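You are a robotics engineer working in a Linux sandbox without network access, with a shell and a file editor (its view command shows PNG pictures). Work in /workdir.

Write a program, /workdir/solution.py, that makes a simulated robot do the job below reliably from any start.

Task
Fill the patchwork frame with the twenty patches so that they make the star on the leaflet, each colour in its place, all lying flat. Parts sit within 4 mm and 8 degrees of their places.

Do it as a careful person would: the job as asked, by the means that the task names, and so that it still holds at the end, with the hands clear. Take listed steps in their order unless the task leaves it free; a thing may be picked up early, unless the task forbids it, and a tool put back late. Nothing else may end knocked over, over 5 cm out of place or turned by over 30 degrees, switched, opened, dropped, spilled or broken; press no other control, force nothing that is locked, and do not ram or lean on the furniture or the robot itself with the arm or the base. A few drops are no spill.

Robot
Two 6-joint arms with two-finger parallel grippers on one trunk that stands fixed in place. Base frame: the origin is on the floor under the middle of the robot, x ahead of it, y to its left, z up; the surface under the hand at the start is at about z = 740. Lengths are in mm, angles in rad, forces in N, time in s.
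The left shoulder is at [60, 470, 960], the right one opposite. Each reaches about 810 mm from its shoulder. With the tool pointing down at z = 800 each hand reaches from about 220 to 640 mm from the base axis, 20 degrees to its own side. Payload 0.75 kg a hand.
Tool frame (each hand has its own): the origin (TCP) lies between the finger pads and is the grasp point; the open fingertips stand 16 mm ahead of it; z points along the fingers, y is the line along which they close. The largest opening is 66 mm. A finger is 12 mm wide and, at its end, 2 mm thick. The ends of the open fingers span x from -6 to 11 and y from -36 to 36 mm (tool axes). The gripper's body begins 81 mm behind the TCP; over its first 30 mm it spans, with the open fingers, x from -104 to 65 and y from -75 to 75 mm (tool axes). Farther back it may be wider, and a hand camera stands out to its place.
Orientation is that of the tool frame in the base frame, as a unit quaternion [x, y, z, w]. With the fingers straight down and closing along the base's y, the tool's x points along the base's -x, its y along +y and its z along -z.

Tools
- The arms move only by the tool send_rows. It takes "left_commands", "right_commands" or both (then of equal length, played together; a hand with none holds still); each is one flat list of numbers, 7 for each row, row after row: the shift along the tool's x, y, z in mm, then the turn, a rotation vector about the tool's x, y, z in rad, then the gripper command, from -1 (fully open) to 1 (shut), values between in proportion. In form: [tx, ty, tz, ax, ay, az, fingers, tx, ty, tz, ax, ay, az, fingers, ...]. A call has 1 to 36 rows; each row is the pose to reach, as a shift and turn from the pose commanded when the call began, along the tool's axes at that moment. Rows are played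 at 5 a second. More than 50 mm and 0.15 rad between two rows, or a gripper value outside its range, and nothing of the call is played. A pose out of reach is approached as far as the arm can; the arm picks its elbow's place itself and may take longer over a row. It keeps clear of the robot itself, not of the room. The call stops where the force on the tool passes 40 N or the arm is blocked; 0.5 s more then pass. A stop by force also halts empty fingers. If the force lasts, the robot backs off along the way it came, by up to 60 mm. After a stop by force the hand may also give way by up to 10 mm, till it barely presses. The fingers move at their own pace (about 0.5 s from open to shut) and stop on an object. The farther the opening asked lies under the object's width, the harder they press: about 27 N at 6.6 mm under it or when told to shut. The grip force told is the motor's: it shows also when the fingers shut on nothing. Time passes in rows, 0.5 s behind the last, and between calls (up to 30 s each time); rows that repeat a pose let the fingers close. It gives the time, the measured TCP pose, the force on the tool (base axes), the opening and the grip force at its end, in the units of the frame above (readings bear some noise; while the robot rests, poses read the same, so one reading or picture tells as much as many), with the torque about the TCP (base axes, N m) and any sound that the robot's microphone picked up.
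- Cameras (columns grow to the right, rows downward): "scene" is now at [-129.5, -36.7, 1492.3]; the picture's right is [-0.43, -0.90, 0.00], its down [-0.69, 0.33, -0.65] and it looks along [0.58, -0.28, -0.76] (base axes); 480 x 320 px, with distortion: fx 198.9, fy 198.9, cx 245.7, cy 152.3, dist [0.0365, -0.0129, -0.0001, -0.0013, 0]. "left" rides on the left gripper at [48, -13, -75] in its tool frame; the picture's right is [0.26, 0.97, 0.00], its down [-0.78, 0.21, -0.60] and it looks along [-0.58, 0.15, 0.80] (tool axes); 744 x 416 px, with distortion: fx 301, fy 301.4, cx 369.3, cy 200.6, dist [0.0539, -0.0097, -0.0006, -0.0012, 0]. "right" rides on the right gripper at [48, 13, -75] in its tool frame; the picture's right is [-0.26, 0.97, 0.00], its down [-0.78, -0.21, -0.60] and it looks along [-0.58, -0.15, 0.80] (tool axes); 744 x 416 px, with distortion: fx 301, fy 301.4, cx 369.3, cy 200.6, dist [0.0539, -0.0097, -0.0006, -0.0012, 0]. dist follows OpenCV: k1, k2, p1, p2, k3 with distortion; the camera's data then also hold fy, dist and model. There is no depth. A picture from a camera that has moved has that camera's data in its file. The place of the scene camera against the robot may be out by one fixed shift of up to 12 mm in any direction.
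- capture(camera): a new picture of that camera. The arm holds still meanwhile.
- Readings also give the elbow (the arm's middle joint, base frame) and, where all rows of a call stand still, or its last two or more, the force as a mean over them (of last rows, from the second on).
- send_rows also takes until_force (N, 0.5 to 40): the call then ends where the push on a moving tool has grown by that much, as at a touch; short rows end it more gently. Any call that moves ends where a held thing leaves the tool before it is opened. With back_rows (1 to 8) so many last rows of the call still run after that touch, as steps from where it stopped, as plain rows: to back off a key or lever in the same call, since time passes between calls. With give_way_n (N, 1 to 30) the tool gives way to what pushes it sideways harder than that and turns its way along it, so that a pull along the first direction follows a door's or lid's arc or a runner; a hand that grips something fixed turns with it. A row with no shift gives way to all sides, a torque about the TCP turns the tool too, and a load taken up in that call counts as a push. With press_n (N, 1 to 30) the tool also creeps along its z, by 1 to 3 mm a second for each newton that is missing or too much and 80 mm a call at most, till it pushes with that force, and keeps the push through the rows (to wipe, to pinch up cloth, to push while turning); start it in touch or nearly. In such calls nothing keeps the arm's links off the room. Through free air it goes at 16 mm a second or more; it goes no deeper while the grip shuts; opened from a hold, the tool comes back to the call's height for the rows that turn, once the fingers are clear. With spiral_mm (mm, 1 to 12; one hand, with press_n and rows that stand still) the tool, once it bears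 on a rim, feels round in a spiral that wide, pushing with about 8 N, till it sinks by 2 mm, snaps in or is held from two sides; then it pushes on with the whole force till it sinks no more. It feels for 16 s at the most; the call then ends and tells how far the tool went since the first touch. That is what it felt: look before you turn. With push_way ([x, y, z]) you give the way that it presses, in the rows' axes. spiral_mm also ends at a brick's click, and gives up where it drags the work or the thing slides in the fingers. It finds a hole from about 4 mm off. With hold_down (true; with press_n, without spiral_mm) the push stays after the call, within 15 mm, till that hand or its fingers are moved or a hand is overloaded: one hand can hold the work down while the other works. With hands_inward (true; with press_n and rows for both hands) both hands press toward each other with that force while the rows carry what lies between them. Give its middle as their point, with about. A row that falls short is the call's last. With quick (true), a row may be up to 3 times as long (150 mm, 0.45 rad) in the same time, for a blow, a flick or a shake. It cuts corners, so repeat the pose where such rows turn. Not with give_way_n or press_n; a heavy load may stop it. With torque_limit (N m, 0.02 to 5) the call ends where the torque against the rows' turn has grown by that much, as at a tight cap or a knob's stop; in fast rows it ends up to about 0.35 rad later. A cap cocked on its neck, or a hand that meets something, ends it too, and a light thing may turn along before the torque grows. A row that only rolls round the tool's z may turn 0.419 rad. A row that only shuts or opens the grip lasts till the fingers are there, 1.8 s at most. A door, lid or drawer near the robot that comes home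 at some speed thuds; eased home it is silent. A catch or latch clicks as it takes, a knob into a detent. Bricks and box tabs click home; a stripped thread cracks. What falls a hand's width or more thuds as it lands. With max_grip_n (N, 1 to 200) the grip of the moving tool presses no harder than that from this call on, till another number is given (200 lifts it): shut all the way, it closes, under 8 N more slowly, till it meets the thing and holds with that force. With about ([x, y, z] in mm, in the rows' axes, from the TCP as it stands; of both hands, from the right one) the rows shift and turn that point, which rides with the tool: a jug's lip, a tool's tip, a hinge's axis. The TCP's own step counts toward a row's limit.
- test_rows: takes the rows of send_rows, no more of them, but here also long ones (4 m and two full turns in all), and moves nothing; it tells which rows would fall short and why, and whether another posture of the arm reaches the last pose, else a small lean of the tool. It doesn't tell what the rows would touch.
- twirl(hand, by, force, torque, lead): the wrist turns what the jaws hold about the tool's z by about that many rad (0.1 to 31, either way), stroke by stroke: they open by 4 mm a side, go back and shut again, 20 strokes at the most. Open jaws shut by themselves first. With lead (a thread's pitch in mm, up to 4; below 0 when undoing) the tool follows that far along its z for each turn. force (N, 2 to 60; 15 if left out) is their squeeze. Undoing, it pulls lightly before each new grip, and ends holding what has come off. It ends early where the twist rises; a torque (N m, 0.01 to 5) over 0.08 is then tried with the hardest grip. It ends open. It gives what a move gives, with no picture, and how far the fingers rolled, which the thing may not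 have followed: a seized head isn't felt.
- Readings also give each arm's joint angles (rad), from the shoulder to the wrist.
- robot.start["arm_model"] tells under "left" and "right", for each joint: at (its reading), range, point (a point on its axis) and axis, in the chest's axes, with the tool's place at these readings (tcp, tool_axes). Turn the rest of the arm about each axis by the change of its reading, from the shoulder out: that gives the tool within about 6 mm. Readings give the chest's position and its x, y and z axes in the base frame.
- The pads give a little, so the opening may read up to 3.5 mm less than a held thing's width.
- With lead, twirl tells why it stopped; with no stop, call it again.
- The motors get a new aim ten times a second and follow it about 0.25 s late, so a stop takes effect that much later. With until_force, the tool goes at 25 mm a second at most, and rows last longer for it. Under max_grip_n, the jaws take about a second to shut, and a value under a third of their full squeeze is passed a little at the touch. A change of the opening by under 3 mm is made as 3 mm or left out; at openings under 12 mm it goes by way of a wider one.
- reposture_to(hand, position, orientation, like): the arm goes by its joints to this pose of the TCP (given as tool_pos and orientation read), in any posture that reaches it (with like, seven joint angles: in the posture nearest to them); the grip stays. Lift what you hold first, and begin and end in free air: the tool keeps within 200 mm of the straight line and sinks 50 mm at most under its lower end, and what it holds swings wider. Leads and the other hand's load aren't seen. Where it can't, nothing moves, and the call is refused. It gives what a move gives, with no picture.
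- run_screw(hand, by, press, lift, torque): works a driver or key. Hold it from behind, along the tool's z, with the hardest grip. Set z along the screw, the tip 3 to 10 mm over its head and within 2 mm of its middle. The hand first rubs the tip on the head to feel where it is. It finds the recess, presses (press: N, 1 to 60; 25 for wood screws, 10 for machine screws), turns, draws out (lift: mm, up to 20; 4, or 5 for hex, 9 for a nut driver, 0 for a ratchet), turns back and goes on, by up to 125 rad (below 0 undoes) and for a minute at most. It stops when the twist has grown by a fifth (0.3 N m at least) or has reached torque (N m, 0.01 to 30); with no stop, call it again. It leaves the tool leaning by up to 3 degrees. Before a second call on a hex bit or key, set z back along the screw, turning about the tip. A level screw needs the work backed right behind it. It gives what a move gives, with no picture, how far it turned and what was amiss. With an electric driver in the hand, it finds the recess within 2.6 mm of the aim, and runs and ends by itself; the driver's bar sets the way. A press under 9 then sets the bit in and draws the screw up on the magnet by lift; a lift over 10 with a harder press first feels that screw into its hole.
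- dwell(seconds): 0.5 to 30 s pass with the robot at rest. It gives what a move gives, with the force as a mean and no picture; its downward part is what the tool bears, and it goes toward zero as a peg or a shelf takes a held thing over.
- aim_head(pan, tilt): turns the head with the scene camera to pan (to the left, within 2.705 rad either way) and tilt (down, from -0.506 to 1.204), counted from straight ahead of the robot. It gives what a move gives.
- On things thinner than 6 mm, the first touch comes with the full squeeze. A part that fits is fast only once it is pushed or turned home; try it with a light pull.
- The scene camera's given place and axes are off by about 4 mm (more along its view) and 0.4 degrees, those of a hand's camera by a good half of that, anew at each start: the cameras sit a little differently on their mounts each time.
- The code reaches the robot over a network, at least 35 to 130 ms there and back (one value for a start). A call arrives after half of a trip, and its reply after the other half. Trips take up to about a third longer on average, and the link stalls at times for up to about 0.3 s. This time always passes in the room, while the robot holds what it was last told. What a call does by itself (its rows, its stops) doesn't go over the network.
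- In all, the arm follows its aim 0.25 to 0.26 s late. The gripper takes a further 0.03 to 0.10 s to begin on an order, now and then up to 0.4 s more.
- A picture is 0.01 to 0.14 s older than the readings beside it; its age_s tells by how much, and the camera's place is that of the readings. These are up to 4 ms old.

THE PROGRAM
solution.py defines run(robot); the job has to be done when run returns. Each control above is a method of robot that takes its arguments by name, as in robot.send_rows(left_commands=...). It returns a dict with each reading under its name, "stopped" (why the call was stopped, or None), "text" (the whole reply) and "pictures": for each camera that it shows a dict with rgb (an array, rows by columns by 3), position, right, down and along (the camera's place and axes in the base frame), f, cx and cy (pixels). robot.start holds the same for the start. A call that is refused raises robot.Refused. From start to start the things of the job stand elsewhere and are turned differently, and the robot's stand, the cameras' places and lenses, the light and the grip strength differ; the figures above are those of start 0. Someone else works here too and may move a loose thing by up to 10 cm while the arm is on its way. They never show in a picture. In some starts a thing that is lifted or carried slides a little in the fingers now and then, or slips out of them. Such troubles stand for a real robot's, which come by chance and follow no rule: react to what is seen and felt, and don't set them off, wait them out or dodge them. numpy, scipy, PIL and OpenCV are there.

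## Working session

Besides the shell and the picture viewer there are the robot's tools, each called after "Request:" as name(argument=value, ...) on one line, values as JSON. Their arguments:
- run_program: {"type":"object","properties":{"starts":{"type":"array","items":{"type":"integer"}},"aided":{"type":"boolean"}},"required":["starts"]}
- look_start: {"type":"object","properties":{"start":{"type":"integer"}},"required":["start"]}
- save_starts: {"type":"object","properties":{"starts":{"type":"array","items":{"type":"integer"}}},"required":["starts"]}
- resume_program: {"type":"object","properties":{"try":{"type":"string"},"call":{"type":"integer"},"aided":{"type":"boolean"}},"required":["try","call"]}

Start 0 reads:
time: 0.0
left_tool_pos: [379.3, 239.2, 997.2]
left_orientation: [0.002, 1.0, 0.006, -0.008]
left_force: [0.9, 1.3, 0.6]
left_torque: [0.03, -0.04, 0.0]
left_width: 66.1
left_grasp_force: 0.0
left_joint angles: [0.625, 0.147, 0.0, 1.595, 0.0, 1.421, 0.621]
left_elbow: [143.2, 409.8, 1247.9]
right_tool_pos: [278.5, -73.9, 1065.4]
right_orientation: [-0.004, 1.0, -0.01, -0.005]
right_force: [0.4, -0.5, -0.5]
right_torque: [0.0, -0.02, 0.01]
right_width: 66.1
right_grasp_force: 0.0
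right_joint angles: [1.066, 0.354, 0.0, 1.068, 0.002, 1.742, 1.059]
right_elbow: [136.9, -329.9, 1221.0]
chest position: [-0.1, 0.0, 959.9]
chest axes: [[1.0, 0.0004, 0.0], [-0.0004, 1.0, 0.0], [0.0, 0.0, 1.0]]
head pan, tilt: [-0.442, 0.869]
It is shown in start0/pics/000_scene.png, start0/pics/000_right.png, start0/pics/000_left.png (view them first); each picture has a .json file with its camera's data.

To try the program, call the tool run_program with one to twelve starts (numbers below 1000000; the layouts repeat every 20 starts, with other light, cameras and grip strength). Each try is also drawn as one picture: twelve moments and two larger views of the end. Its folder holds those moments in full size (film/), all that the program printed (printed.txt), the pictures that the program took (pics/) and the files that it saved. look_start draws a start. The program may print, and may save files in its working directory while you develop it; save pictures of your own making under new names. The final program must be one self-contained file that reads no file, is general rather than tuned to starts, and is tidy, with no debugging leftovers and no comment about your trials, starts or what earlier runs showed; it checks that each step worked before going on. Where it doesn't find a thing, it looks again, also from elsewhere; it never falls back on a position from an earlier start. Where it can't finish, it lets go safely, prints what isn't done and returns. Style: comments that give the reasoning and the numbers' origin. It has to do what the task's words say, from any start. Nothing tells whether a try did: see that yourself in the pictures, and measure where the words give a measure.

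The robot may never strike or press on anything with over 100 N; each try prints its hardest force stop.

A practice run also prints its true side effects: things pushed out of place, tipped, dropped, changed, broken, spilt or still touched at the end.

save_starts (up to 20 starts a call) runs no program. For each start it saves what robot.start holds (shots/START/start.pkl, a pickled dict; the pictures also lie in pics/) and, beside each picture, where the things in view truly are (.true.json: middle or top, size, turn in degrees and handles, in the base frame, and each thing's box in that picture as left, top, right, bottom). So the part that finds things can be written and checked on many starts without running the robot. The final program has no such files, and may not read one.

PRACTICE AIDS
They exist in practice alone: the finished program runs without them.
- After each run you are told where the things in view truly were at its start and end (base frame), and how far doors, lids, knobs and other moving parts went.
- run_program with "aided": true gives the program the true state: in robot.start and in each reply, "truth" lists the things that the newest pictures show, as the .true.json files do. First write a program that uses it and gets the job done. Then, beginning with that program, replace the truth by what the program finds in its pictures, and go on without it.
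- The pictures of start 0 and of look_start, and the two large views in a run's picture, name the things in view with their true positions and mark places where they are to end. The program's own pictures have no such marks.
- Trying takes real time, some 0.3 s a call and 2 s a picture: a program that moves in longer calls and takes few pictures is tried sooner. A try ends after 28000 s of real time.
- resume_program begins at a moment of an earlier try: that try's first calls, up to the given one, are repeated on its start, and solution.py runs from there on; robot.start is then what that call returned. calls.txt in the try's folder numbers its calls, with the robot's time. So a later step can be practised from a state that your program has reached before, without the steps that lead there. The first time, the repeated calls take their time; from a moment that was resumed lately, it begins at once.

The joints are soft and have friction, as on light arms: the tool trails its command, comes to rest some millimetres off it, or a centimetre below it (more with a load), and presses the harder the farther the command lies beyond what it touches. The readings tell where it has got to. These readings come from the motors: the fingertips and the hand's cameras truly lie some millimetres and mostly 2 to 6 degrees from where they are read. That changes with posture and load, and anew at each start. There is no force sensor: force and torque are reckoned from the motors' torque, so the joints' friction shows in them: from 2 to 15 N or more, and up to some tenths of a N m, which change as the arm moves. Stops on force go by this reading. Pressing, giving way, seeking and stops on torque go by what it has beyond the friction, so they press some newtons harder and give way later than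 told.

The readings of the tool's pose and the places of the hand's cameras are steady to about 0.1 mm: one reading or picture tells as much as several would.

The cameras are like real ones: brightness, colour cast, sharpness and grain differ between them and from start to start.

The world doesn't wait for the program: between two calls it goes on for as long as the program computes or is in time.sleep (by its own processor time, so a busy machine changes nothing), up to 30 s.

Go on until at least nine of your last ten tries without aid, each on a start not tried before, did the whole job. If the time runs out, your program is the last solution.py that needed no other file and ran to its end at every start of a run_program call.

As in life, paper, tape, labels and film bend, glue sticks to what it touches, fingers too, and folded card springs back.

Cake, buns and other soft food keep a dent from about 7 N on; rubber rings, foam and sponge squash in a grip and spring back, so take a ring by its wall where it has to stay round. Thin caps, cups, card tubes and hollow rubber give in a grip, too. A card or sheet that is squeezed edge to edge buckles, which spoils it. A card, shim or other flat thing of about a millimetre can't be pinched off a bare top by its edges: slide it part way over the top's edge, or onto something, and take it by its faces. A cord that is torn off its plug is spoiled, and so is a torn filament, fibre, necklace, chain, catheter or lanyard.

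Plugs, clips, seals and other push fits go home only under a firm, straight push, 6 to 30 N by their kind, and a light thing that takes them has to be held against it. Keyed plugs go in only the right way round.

```bash
cd /workdir; ls -laR . | head -50; cat start0/pics/*.json; nproc; free -g; python3 -c "import cv2, numpy, scipy; print(cv2.__version__, numpy.__version__, scipy.__version__)"
```

```text
.:
total 16
drwxr-xr-x  4 agent agent 4096 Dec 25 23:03 .
drwxr-xr-x 22 root  root  4096 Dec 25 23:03 ..
drwxr-xr-x  2 agent agent 4096 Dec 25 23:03 pics
drwxr-xr-x  3 agent agent 4096 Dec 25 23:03 start0

./pics:
total 8
drwxr-xr-x 2 agent agent 4096 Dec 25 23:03 .
drwxr-xr-x 4 agent agent 4096 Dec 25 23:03 ..

./start0:
total 12
drwxr-xr-x 3 agent agent 4096 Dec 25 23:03 .
drwxr-xr-x 4 agent agent 4096 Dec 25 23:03 ..
drwxr-xr-x 2 agent agent 4096 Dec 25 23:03 pics

./start0/pics:
total 1156
drwxr-xr-x 2 agent agent   4096 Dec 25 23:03 .
drwxr-xr-x 3 agent agent   4096 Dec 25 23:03 ..
-rw-r--r-- 1 agent agent    275 Jan  1  1970 000_left.json
-rw-r--r-- 1 agent agent 478231 Jan  1  1970 000_left.png
-rw-r--r-- 1 agent agent    278 Jan  1  1970 000_right.json
-rw-r--r-- 1 agent agent 446084 Jan  1  1970 000_right.png
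-rw-r--r-- 1 agent agent    277 Jan  1  1970 000_scene.json
-rw-r--r-- 1 agent agent 236662 Jan  1  1970 000_scene.png
{"position": [333.3, 226.1, 1072.3], "right": [-0.2529, 0.9673, 0.0154], "down": [0.7862, 0.1962, 0.586], "along": [0.5639, 0.1603, -0.8101], "f": 301.0, "cx": 369.3, "cy": 200.6, "fy": 301.4, "dist": [0.0539, -0.0097, -0.0006, -0.0012, 0], "model": "radial", "age_s": 0.023}{"position": [232.3, -59.8, 1140.8], "right": [0.2488, 0.9683, -0.0214], "down": [0.7837, -0.1883, 0.5919], "along": [0.5691, -0.1641, -0.8057], "f": 301.0, "cx": 369.3, "cy": 200.6, "fy": 301.4, "dist": [0.0539, -0.0097, -0.0006, -0.0012, 0], "model": "radial", "age_s": 0.043}{"position": [-129.5, -36.7, 1492.3], "right": [-0.4269, -0.9043, 0.0], "down": [-0.6904, 0.3259, -0.6458], "along": [0.584, -0.2757, -0.7635], "f": 198.9, "cx": 245.7, "cy": 152.3, "fy": 198.9, "dist": [0.0365, -0.0129, -0.0001, -0.0013, 0], "model": "radial", "age_s": 0.043}2
               total        used        free      shared  buff/cache   available
Mem:               3           0           3           0           0           3
Swap:              0           0           0
4.12.0 2.3.5 1.16.1
```

View /workdir/start0/pics/000_scene.png

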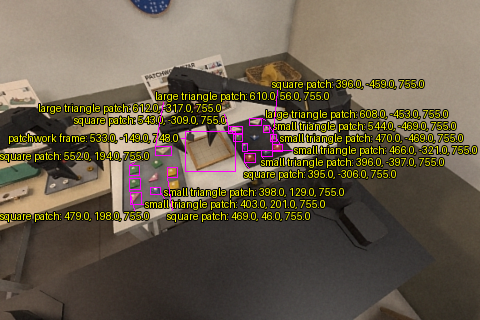

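View /workdir/start0/pics/000_right.png

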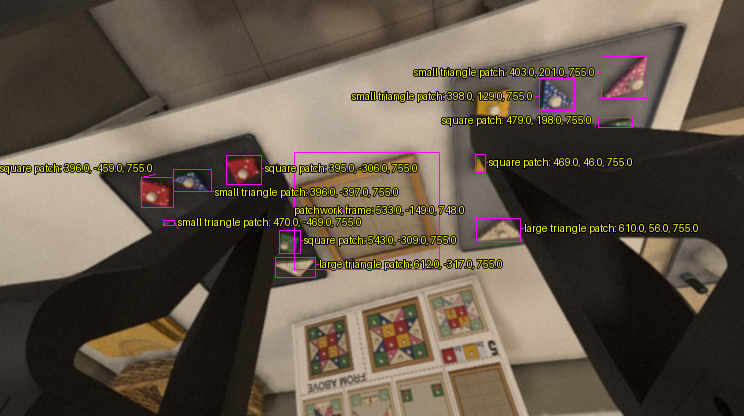

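View /workdir/start0/pics/000_left.png

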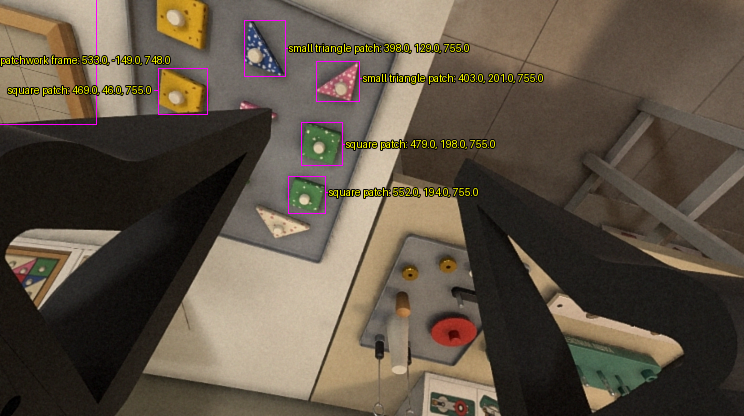

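Request:
save_starts(starts=[0,1,2,3,4,5,6,7,8,9,10,11,12,13,14,15,16,17,18,19])

```text
shots/0: start.pkl, pics/000_scene.true.json, pics/000_right.true.json, pics/000_left.true.json
shots/1: start.pkl, pics/000_scene.true.json, pics/000_right.true.json, pics/000_left.true.json
shots/2: start.pkl, pics/000_scene.true.json, pics/000_right.true.json, pics/000_left.true.json
shots/3: start.pkl, pics/000_scene.true.json, pics/000_right.true.json, pics/000_left.true.json
shots/4: start.pkl, pics/000_scene.true.json, pics/000_right.true.json, pics/000_left.true.json
shots/5: start.pkl, pics/000_scene.true.json, pics/000_right.true.json, pics/000_left.true.json
shots/6: start.pkl, pics/000_scene.true.json, pics/000_right.true.json, pics/000_left.true.json
shots/7: start.pkl, pics/000_scene.true.json, pics/000_right.true.json, pics/000_left.true.json
shots/8: start.pkl, pics/000_scene.true.json, pics/000_right.true.json, pics/000_left.true.json
shots/9: start.pkl, pics/000_scene.true.json, pics/000_right.true.json, pics/000_left.true.json
shots/10: start.pkl, pics/000_scene.true.json, pics/000_right.true.json, pics/000_left.true.json
shots/11: start.pkl, pics/000_scene.true.json, pics/000_right.true.json, pics/000_left.true.json
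shots/12: start.pkl, pics/000_scene.true.json, pics/000_right.true.json, pics/000_left.true.json
shots/13: start.pkl, pics/000_scene.true.json, pics/000_right.true.json, pics/000_left.true.json
shots/14: start.pkl, pics/000_scene.true.json, pics/000_right.true.json, pics/000_left.true.json
shots/15: start.pkl, pics/000_scene.true.json, pics/000_right.true.json, pics/000_left.true.json
shots/16: start.pkl, pics/000_scene.true.json, pics/000_right.true.json, pics/000_left.true.json
shots/17: start.pkl, pics/000_scene.true.json, pics/000_right.true.json, pics/000_left.true.json
shots/18: start.pkl, pics/000_scene.true.json, pics/000_right.true.json, pics/000_left.true.json
shots/19: start.pkl, pics/000_scene.true.json, pics/000_right.true.json, pics/000_left.true.json
```

Request:
look_start(start=1)

```text
time: 0.0
left_tool_pos: [362.3, 208.4, 1040.5]
left_orientation: [0.002, 1.0, 0.007, -0.008]
left_force: [-0.6, -0.6, -1.4]
left_torque: [-0.03, 0.01, 0.04]
left_width: 66.0
left_grasp_force: 0.0
left_joint angles: [0.714, 0.15, 0.0, 1.445, 0.0, 1.567, 0.709]
left_elbow: [139.0, 402.2, 1247.9]
right_tool_pos: [276.4, -82.6, 1049.4]
right_orientation: [-0.003, 1.0, -0.01, -0.006]
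right_force: [-0.6, -0.7, 0.1]
right_torque: [0.01, -0.01, -0.01]
right_width: 66.0
right_grasp_force: 0.1
right_joint angles: [1.061, 0.314, 0.0, 1.183, 0.002, 1.669, 1.056]
right_elbow: [132.9, -340.0, 1227.0]
chest position: [-0.1, 0.0, 959.7]
chest axes: [[1.0, 0.0, 0.0], [0.0, 1.0, 0.0], [0.0, 0.0, 1.0]]
head pan, tilt: [-0.284, 0.857]
pictures: runs/002_start1/pics/000_scene.png, runs/002_start1/pics/000_right.png, runs/002_start1/pics/000_left.png
```

```bash
cd /workdir; ls shots/0/pics; python3 -c "
import json,pickle
for c in ['scene','right','left']:
    print(open('shots/0/pics/000_%s.true.json'%c).read())
s=pickle.load(open('shots/0/start.pkl','rb'))
for k,v in s.items():
    if k!='pictures': print(k, v)
    else:
        for c,p in v.items(): print(c,{kk:(vv if kk!='rgb' else vv.shape) for kk,vv in p.items()})
"
```

```text
000_left.json
000_left.png
000_left.true.json
000_right.json
000_right.png
000_right.true.json
000_scene.json
000_scene.png
000_scene.true.json
{"time_s": 0.0, "things": [{"name": "patchwork frame", "centre": [533.0, -149.0, 748.0], "size": [190.0, 190.0, 16.0], "yaw": -88.0, "tilt": 0, "foot_top_z": [740.0, 756.0], "box": [185, 131, 235, 171]}, {"name": "square patch", "centre": [543.0, -309.0, 755.0], "size": [39.0, 39.0, 21.0], "yaw": 143.0, "tilt": 0, "foot_top_z": [744.0, 765.0], "box": [233, 134, 242, 141]}, {"name": "large triangle patch", "centre": [608.0, -453.0, 755.0], "size": [74.0, 39.0, 21.0], "yaw": -91.0, "tilt": 0, "foot_top_z": [744.0, 765.0], "box": [249, 118, 261, 125]}, {"name": "small triangle patch", "centre": [396.0, -397.0, 755.0], "size": [37.0, 37.0, 21.0], "yaw": -83.0, "tilt": 0, "foot_top_z": [744.0, 765.0], "box": [261, 150, 272, 156]}, {"name": "small triangle patch", "centre": [403.0, 201.0, 755.0], "size":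 [37.0, 37.0, 21.0], "yaw": -178.0, "tilt": 0, "foot_top_z": [744.0, 765.0], "box": [130, 192, 141, 204]}, {"name": "square patch", "centre": [395.0, -306.0, 755.0], "size": [39.0, 39.0, 21.0], "yaw": 175.0, "tilt": 0, "foot_top_z": [744.0, 765.0], "box": [244, 153, 255, 162]}, {"name": "square patch", "centre": [552.0, 194.0, 755.0], "size": [39.0, 39.0, 21.0], "yaw": 86.0, "tilt": 0, "foot_top_z": [744.0, 765.0], "box": [129, 165, 139, 175]}, {"name": "large triangle patch", "centre": [612.0, -317.0, 755.0], "size": [74.0, 39.0, 21.0], "yaw": 83.0, "tilt": 0, "foot_top_z": [744.0, 765.0], "box": [228, 126, 242, 133]}, {"name": "small triangle patch", "centre": [398.0, 129.0, 755.0], "size": [37.0, 37.0, 21.0], "yaw": 87.0, "tilt": 0, "foot_top_z": [744.0, 765.0], "box": [150, 187, 160, 194]}, {"name": "small triangle patch", "centre": [470.0, -469.0, 755.0], "size": [37.0, 37.0, 21.0], "yaw": -3.0, "tilt": 0, "foot_top_z": [744.0, 765.0], "box": [270, 134, 276, 141]}, {"name": "square patch", "centre": [469.0, 46.0, 755.0], "size": [39.0, 39.0, 21.0], "yaw": 170.0, "tilt": 0, "foot_top_z": [744.0, 765.0], "box": [167, 167, 177, 177]}, {"name": "square patch", "centre": [479.0, 198.0, 755.0], "size": [39.0, 39.0, 21.0], "yaw": -91.0, "tilt": 0, "foot_top_z": [744.0, 765.0], "box": [129, 178, 140, 189]}, {"name": "large triangle patch", "centre": [610.0, 56.0, 755.0], "size": [74.0, 39.0, 21.0], "yaw": -97.0, "tilt": 0, "foot_top_z": [744.0, 765.0], "box": [155, 146, 171, 155]}, {"name": "small triangle patch", "centre": [466.0, -321.0, 755.0], "size": [37.0, 37.0, 21.0], "yaw": -174.0, "tilt": 0, "foot_top_z": [744.0, 765.0], "box": [242, 143, 247, 151]}, {"name": "small triangle patch", "centre": [544.0, -469.0, 755.0], "size": [37.0, 37.0, 21.0], "yaw": 5.0, "tilt": 0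, "foot_top_z": [744.0, 765.0], "box": [263, 125, 269, 132]}, {"name": "square patch", "centre": [396.0, -459.0, 755.0], "size": [39.0, 39.0, 21.0], "yaw": 141.0, "tilt": 0, "foot_top_z": [744.0, 765.0], "box": [272, 144, 282, 151]}]}
{"time_s": 0.0, "things": [{"name": "patchwork frame", "centre": [533.0, -149.0, 748.0], "size": [190.0, 190.0, 16.0], "yaw": -88.0, "tilt": 0, "foot_top_z": [740.0, 756.0], "box": [294, 152, 439, 269]}, {"name": "square patch", "centre": [543.0, -309.0, 755.0], "size": [39.0, 39.0, 21.0], "yaw": 143.0, "tilt": 0, "foot_top_z": [744.0, 765.0], "box": [279, 230, 300, 253]}, {"name": "large triangle patch", "centre": [608.0, -453.0, 755.0], "size": [74.0, 39.0, 21.0], "yaw": -91.0, "tilt": 0, "foot_top_z": [744.0, 765.0]}, {"name": "small triangle patch", "centre": [396.0, -397.0, 755.0], "size": [37.0, 37.0, 21.0], "yaw": -83.0, "tilt": 0, "foot_top_z": [744.0, 765.0], "box": [173, 169, 211, 191]}, {"name": "small triangle patch", "centre": [403.0, 201.0, 755.0], "size": [37.0, 37.0, 21.0], "yaw": -178.0, "tilt": 0, "foot_top_z": [744.0, 765.0], "box": [601, 56, 647, 98]}, {"name": "square patch", "centre": [395.0, -306.0, 755.0], "size": [39.0, 39.0, 21.0], "yaw": 175.0, "tilt": 0, "foot_top_z": [744.0, 765.0], "box": [226, 155, 261, 184]}, {"name": "square patch", "centre": [552.0, 194.0, 755.0], "size": [39.0, 39.0, 21.0], "yaw": 86.0, "tilt": 0, "foot_top_z": [744.0, 765.0]}, {"name": "large triangle patch", "centre": [612.0, -317.0, 755.0], "size": [74.0, 39.0, 21.0], "yaw": 83.0, "tilt": 0, "foot_top_z": [744.0, 765.0], "box": [275, 257, 315, 277]}, {"name": "small triangle patch", "centre": [398.0, 129.0, 755.0], "size": [37.0, 37.0, 21.0], "yaw": 87.0, "tilt": 0, "foot_top_z": [744.0, 765.0], "box": [539, 78, 574, 110]}, {"name": "small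 triangle patch", "centre": [470.0, -469.0, 755.0], "size": [37.0, 37.0, 21.0], "yaw": -3.0, "tilt": 0, "foot_top_z": [744.0, 765.0], "box": [163, 220, 174, 225]}, {"name": "square patch", "centre": [469.0, 46.0, 755.0], "size": [39.0, 39.0, 21.0], "yaw": 170.0, "tilt": 0, "foot_top_z": [744.0, 765.0], "box": [475, 154, 485, 172]}, {"name": "square patch", "centre": [479.0, 198.0, 755.0], "size": [39.0, 39.0, 21.0], "yaw": -91.0, "tilt": 0, "foot_top_z": [744.0, 765.0], "box": [598, 117, 632, 127]}, {"name": "large triangle patch", "centre": [610.0, 56.0, 755.0], "size": [74.0, 39.0, 21.0], "yaw": -97.0, "tilt": 0, "foot_top_z": [744.0, 765.0], "box": [476, 218, 520, 241]}, {"name": "small triangle patch", "centre": [466.0, -321.0, 755.0], "size": [37.0, 37.0, 21.0], "yaw": -174.0, "tilt": 0, "foot_top_z": [744.0, 765.0]}, {"name": "small triangle patch", "centre": [544.0, -469.0, 755.0], "size": [37.0, 37.0, 21.0], "yaw": 5.0, "tilt": 0, "foot_top_z": [744.0, 765.0]}, {"name": "square patch", "centre": [396.0, -459.0, 755.0], "size": [39.0, 39.0, 21.0], "yaw": 141.0, "tilt": 0, "foot_top_z": [744.0, 765.0], "box": [141, 177, 173, 207]}]}
{"time_s": 0.0, "things": [{"name": "patchwork frame", "centre": [533.0, -149.0, 748.0], "size": [190.0, 190.0, 16.0], "yaw": -88.0, "tilt": 0, "foot_top_z": [740.0, 756.0], "box": [-35, -6, 96, 124]}, {"name": "square patch", "centre": [543.0, -309.0, 755.0], "size": [39.0, 39.0, 21.0], "yaw": 143.0, "tilt": 0, "foot_top_z": [744.0, 765.0]}, {"name": "large triangle patch", "centre": [608.0, -453.0, 755.0], "size": [74.0, 39.0, 21.0], "yaw": -91.0, "tilt": 0, "foot_top_z": [744.0, 765.0]}, {"name": "small triangle patch", "centre": [396.0, -397.0, 755.0], "size": [37.0, 37.0, 21.0], "yaw": -83.0, "tilt": 0, "foot_top_z": [744.0, 765.0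]}, {"name": "small triangle patch", "centre": [403.0, 201.0, 755.0], "size": [37.0, 37.0, 21.0], "yaw": -178.0, "tilt": 0, "foot_top_z": [744.0, 765.0], "box": [316, 61, 359, 101]}, {"name": "square patch", "centre": [395.0, -306.0, 755.0], "size": [39.0, 39.0, 21.0], "yaw": 175.0, "tilt": 0, "foot_top_z": [744.0, 765.0]}, {"name": "square patch", "centre": [552.0, 194.0, 755.0], "size": [39.0, 39.0, 21.0], "yaw": 86.0, "tilt": 0, "foot_top_z": [744.0, 765.0], "box": [288, 176, 325, 213]}, {"name": "large triangle patch", "centre": [612.0, -317.0, 755.0], "size": [74.0, 39.0, 21.0], "yaw": 83.0, "tilt": 0, "foot_top_z": [744.0, 765.0]}, {"name": "small triangle patch", "centre": [398.0, 129.0, 755.0], "size": [37.0, 37.0, 21.0], "yaw": 87.0, "tilt": 0, "foot_top_z": [744.0, 765.0], "box": [244, 20, 285, 76]}, {"name": "small triangle patch", "centre": [470.0, -469.0, 755.0], "size": [37.0, 37.0, 21.0], "yaw": -3.0, "tilt": 0, "foot_top_z": [744.0, 765.0]}, {"name": "square patch", "centre": [469.0, 46.0, 755.0], "size": [39.0, 39.0, 21.0], "yaw": 170.0, "tilt": 0, "foot_top_z": [744.0, 765.0], "box": [158, 68, 207, 114]}, {"name": "square patch", "centre": [479.0, 198.0, 755.0], "size": [39.0, 39.0, 21.0], "yaw": -91.0, "tilt": 0, "foot_top_z": [744.0, 765.0], "box": [301, 122, 342, 165]}, {"name": "large triangle patch", "centre": [610.0, 56.0, 755.0], "size": [74.0, 39.0, 21.0], "yaw": -97.0, "tilt": 0, "foot_top_z": [744.0, 765.0]}, {"name": "small triangle patch", "centre": [466.0, -321.0, 755.0], "size": [37.0, 37.0, 21.0], "yaw": -174.0, "tilt": 0, "foot_top_z": [744.0, 765.0]}, {"name": "small triangle patch", "centre": [544.0, -469.0, 755.0], "size": [37.0, 37.0, 21.0], "yaw": 5.0, "tilt": 0, "foot_top_z": [744.0, 765.0]}, {"name": "square patch", "centre": [396.0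, -459.0, 755.0], "size": [39.0, 39.0, 21.0], "yaw": 141.0, "tilt": 0, "foot_top_z": [744.0, 765.0]}]}
stopped None
text time: 0.0
left_tool_pos: [379.3, 239.2, 997.2]
left_orientation: [0.002, 1.0, 0.006, -0.008]
left_force: [0.9, 1.3, 0.6]
left_torque: [0.03, -0.04, 0.0]
left_width: 66.1
left_grasp_force: 0.0
left_joint angles: [0.625, 0.147, 0.0, 1.595, 0.0, 1.421, 0.621]
left_elbow: [143.2, 409.8, 1247.9]
right_tool_pos: [278.5, -73.9, 1065.4]
right_orientation: [-0.004, 1.0, -0.01, -0.005]
right_force: [0.4, -0.5, -0.5]
right_torque: [0.0, -0.02, 0.01]
right_width: 66.1
right_grasp_force: 0.0
right_joint angles: [1.066, 0.354, 0.0, 1.068, 0.002, 1.742, 1.059]
right_elbow: [136.9, -329.9, 1221.0]
chest position: [-0.1, 0.0, 959.9]
chest axes: [[1.0, 0.0004, 0.0], [-0.0004, 1.0, 0.0], [0.0, 0.0, 1.0]]
head pan, tilt: [-0.442, 0.869]
time 0.0
left_tool_pos [379.3, 239.2, 997.2]
left_orientation [0.002, 1.0, 0.006, -0.008]
left_force [0.9, 1.3, 0.6]
left_torque [0.03, -0.04, 0.0]
left_width 66.1
left_grasp_force 0.0
left_joint angles [0.625, 0.147, 0.0, 1.595, 0.0, 1.421, 0.621]
left_elbow [143.2, 409.8, 1247.9]
right_tool_pos [278.5, -73.9, 1065.4]
right_orientation [-0.004, 1.0, -0.01, -0.005]
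right_force [0.4, -0.5, -0.5]
right_torque [0.0, -0.02, 0.01]
right_width 66.1
right_grasp_force 0.0
right_joint angles [1.066, 0.354, 0.0, 1.068, 0.002, 1.742, 1.059]
right_elbow [136.9, -329.9, 1221.0]
chest position [-0.1, 0.0, 959.9]
chest axes [[1.0, 0.0004, 0.0], [-0.0004, 1.0, 0.0], [0.0, 0.0, 1.0]]
head pan, tilt [-0.442, 0.869]
scene {'position': array([-129.5,  -36.7, 1492.3]), 'right': array([-0.4269, -0.9043,  0.    ]), 'down': array([-0.6904,  0.3259, -0.6458]), 'along': array([ 0.584 , -0.2757, -0.7635]), 'f': 198.9, 'cx': 245.7, 'cy': 152.3, 'fy': 198.9, 'dist': array([ 0.0365, -0.0129, -0.0001, -0.0013,  0.    ]), 'model': 'radial', 'age_s': 0.043, 'rgb': (320, 480, 3)}
right {'position': array([ 232.3,  -59.8, 1140.8]), 'right': array([ 0.2488,  0.9683, -0.0214]), 'down': array([ 0.7837, -0.1883,  0.5919]), 'along': array([ 0.5691, -0.1641, -0.8057]), 'f': 301.0, 'cx': 369.3, 'cy': 200.6, 'fy': 301.4, 'dist': array([ 0.0539, -0.0097, -0.0006, -0.0012,  0.    ]), 'model': 'radial', 'age_s': 0.043, 'rgb': (416, 744, 3)}
left {'position': array([ 333.3,  226.1, 1072.3]), 'right': array([-0.2529,  0.9673,  0.0154]), 'down': array([0.7862, 0.1962, 0.586 ]), 'along': array([ 0.5639,  0.1603, -0.8101]), 'f': 301.0, 'cx': 369.3, 'cy': 200.6, 'fy': 301.4, 'dist': array([ 0.0539, -0.0097, -0.0006, -0.0012,  0.    ]), 'model': 'radial', 'age_s': 0.023, 'rgb': (416, 744, 3)}
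arm_model {'left': {'at': [0.6257, 0.14713, 0.0, 1.59506, 0.0007, 1.42035, 0.62099], 'range': [[-3.05433, 3.05433], [-1.81514, 1.22173], [0.0, 0.0], [0.03491, 3.10669], [-3.05433, 3.05433], [-1.8326, 2.19911], [-3.05433, 3.05433]], 'point': [[60.0, 470.0, -48.1], [60.0, 470.0, 0.0], [60.0, 470.0, 0.0], [143.4, 409.8, 288.0], [303.1, 294.3, 253.9], [383.0, 236.6, 236.9], [381.2, 237.9, 132.2]], 'axis': [[0.0, 0.0, -1.0], [0.5856, 0.8106, 0.0], [0.0, 0.0, 0.0], [0.5856, 0.8106, 0.0], [-0.7987, 0.5771, 0.1705], [0.5855, 0.8107, -0.0007], [0.0173, -0.0117, 0.9998]], 'slides': [False, False, False, False, False, False, False], 'tcp': [379.6, 239.0, 37.2], 'tool_axes': [[-0.9999, 0.0036, 0.0165], [0.0038, 0.9999, 0.0116], [-0.0165, 0.0117, -0.9998]]}, 'right': {'at': [1.06622, 0.3543, 0.0, 1.06797, 0.00105, 1.74131, 1.05907], 'range': [[-3.05433, 3.05433], [-1.81514, 1.22173], [0.0, 0.0], [0.03491, 3.10669], [-3.05433, 3.05433], [-1.8326, 2.19911], [-3.05433, 3.05433]], 'point': [[60.0, -470.0, -48.0], [60.0, -470.0, 0.0], [60.0, -470.0, 0.0], [137.3, -330.0, 260.7], [233.0, -156.9, 290.3], [280.8, -70.3, 305.1], [279.6, -72.3, 200.4]], 'axis': [[0.0, 0.0, 1.0], [-0.8754, 0.4835, 0.0], [0.0, 0.0, 0.0], [-0.8754, 0.4835, 0.0], [0.4782, 0.8657, 0.148], [-0.8754, 0.4833, 0.001], [-0.0115, -0.0188, -0.9998]], 'slides': [False, False, False, False, False, False, False], 'tcp': [278.5, -74.0, 105.4], 'tool_axes': [[-0.9999, -0.0064, 0.0109], [-0.0066, 0.9998, -0.0187], [-0.0108, -0.0187, -0.9998]]}}
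```

View /workdir/runs/002_start1/pics/000_right.png

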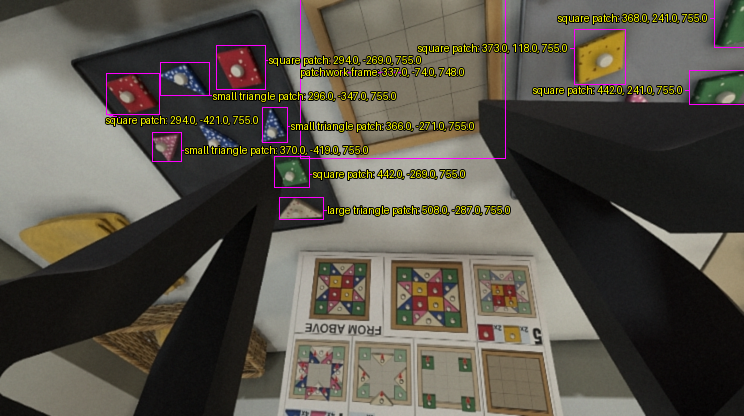

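```bash
cd /workdir; mkdir -p v; cat > sheet.py <<'E'
import pickle, numpy as np, cv2, json
S=[pickle.load(open(f'shots/{i}/start.pkl','rb')) for i in range(20)]
def tile(ims,n):
    rows=[np.hstack(ims[i:i+n]) for i in range(0,len(ims),n)]
    return np.vstack(rows)
cv2.imwrite('v/scene_all.png',tile([s['pictures']['scene']['rgb'][...,::-1] for s in S],4))
for k in range(0,20,10):
  cv2.imwrite(f'v/right_all{k}.png',tile([s['pictures']['right']['rgb'][...,::-1] for s in S[k:k+10]],2))
  cv2.imwrite(f'v/left_all{k}.png',tile([s['pictures']['left']['rgb'][...,::-1] for s in S[k:k+10]],2))
for i in range(20):
    t=json.load(open(f'shots/{i}/pics/000_scene.true.json'))['things']
    f=[x for x in t if 'frame' in x['name']]
    p=np.array([x['centre'] for x in t if 'frame' not in x['name']])
    print(i,len(t),f[0]['centre'] if f else None,f[0]['yaw'] if f else None, p.min(0),p.max(0),S[i]['left_tool_pos'],S[i]['right_tool_pos'],S[i]['head pan, tilt'], set(x['name'] for x in t)-{'patchwork frame','square patch','large triangle patch','small triangle patch'})
E
python3 sheet.py
```

```text
0 16 [533.0, -149.0, 748.0] -88.0 [ 395. -469.  755.] [612. 201. 755.] [379.3, 239.2, 997.2] [278.5, -73.9, 1065.4] [-0.442, 0.869] set()
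1 16 [337.0, -74.0, 748.0] 92.0 [ 292. -421.  755.] [508. 241. 755.] [362.3, 208.4, 1040.5] [276.4, -82.6, 1049.4] [-0.284, 0.857] set()
2 16 [407.0, -151.0, 748.0] -90.0 [ 280. -471.  755.] [510. 208. 755.] [355.5, 220.5, 1047.7] [325.4, -136.6, 1053.0] [-0.288, 0.892] set()
3 16 [501.0, -35.0, 748.0] -76.0 [ 325. -371.  755.] [572. 307. 755.] [354.9, 316.1, 1075.5] [347.2, -55.6, 981.8] [-0.314, 1.084] set()
4 16 [495.0, -140.0, 748.0] -88.0 [ 328. -481.  751.] [619. 185. 755.] [415.6, 227.3, 971.3] [338.7, -98.4, 1021.5] [-0.255, 0.808] set()
5 16 [419.0, -53.0, 748.0] -89.0 [ 319. -371.  755.] [577. 298. 755.] [420.6, 375.9, 972.7] [350.3, -31.2, 1027.5] [-0.003, 1.002] set()
6 16 [483.0, -136.0, 748.0] -90.0 [ 331. -495.  755.] [571. 194. 755.] [319.0, 152.4, 1014.7] [384.3, -160.7, 972.2] [-0.195, 1.098] set()
7 16 [516.0, -242.0, 748.0] 96.0 [ 318. -571.  755.] [568.  88. 755.] [344.3, 78.6, 1008.4] [309.1, -172.3, 1058.6] [-0.257, 1.1] set()
8 16 [352.0, -90.0, 748.0] 88.0 [ 304. -420.  755.] [540. 239. 755.] [408.2, 310.8, 973.0] [338.6, -99.0, 1032.5] [-0.295, 1.047] set()
9 16 [421.0, -37.0, 748.0] -86.0 [ 286. -370.  755.] [517. 291. 755.] [409.6, 350.7, 1030.2] [286.0, -34.5, 1045.2] [-0.288, 1.023] set()
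10 16 [363.0, -206.0, 748.0] -90.0 [ 277. -519.  755.] [508. 141. 755.] [337.0, 107.7, 991.3] [326.7, -134.1, 1020.0] [-0.557, 1.011] set()
11 16 [521.0, -140.0, 748.0] 76.0 [ 380. -502.  755.] [639. 193. 755.] [259.6, 129.0, 1072.1] [339.0, -94.5, 1010.0] [-0.04, 0.843] set()
12 16 [460.0, -90.0, 748.0] -90.0 [ 329. -438.  755.] [566. 238. 755.] [312.8, 166.3, 1076.9] [343.3, -77.6, 1018.2] [0.017, 0.834] set()
13 16 [429.0, -29.0, 748.0] -91.0 [ 323. -371.  755.] [558. 293. 755.] [447.9, 359.3, 1013.9] [287.0, -1.3, 947.0] [0.009, 0.796] set()
14 16 [446.0, -196.0, 748.0] -84.0 [ 339. -540.  751.] [630. 141. 755.] [382.6, 166.6, 973.1] [364.4, -204.5, 1038.0] [-0.257, 0.916] set()
15 16 [404.0, -195.0, 748.0] -85.0 [ 284. -535.  755.] [520. 141. 755.] [331.6, 120.7, 977.6] [422.0, -212.6, 981.0] [-0.136, 1.112] set()
16 16 [431.0, -124.0, 748.0] -89.0 [ 325. -477.  755.] [578. 199. 755.] [371.7, 189.4, 975.9] [334.8, -111.2, 1044.9] [-0.075, 1.075] set()
17 16 [515.0, -84.0, 748.0] -93.0 [ 385. -419.  751.] [678. 235. 755.] [426.9, 290.5, 972.7] [336.4, -106.8, 1008.8] [-0.098, 0.745] set()
18 16 [403.0, -195.0, 748.0] -93.0 [ 297. -515.  755.] [516. 149. 755.] [269.5, 107.6, 1063.0] [311.3, -167.6, 1075.3] [-0.37, 1.087] set()
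19 16 [428.0, -97.0, 748.0] -96.0 [ 276. -419.  755.] [508. 230. 755.] [325.3, 262.6, 1036.7] [337.4, -100.2, 969.1] [0.063, 1.063] set()
```

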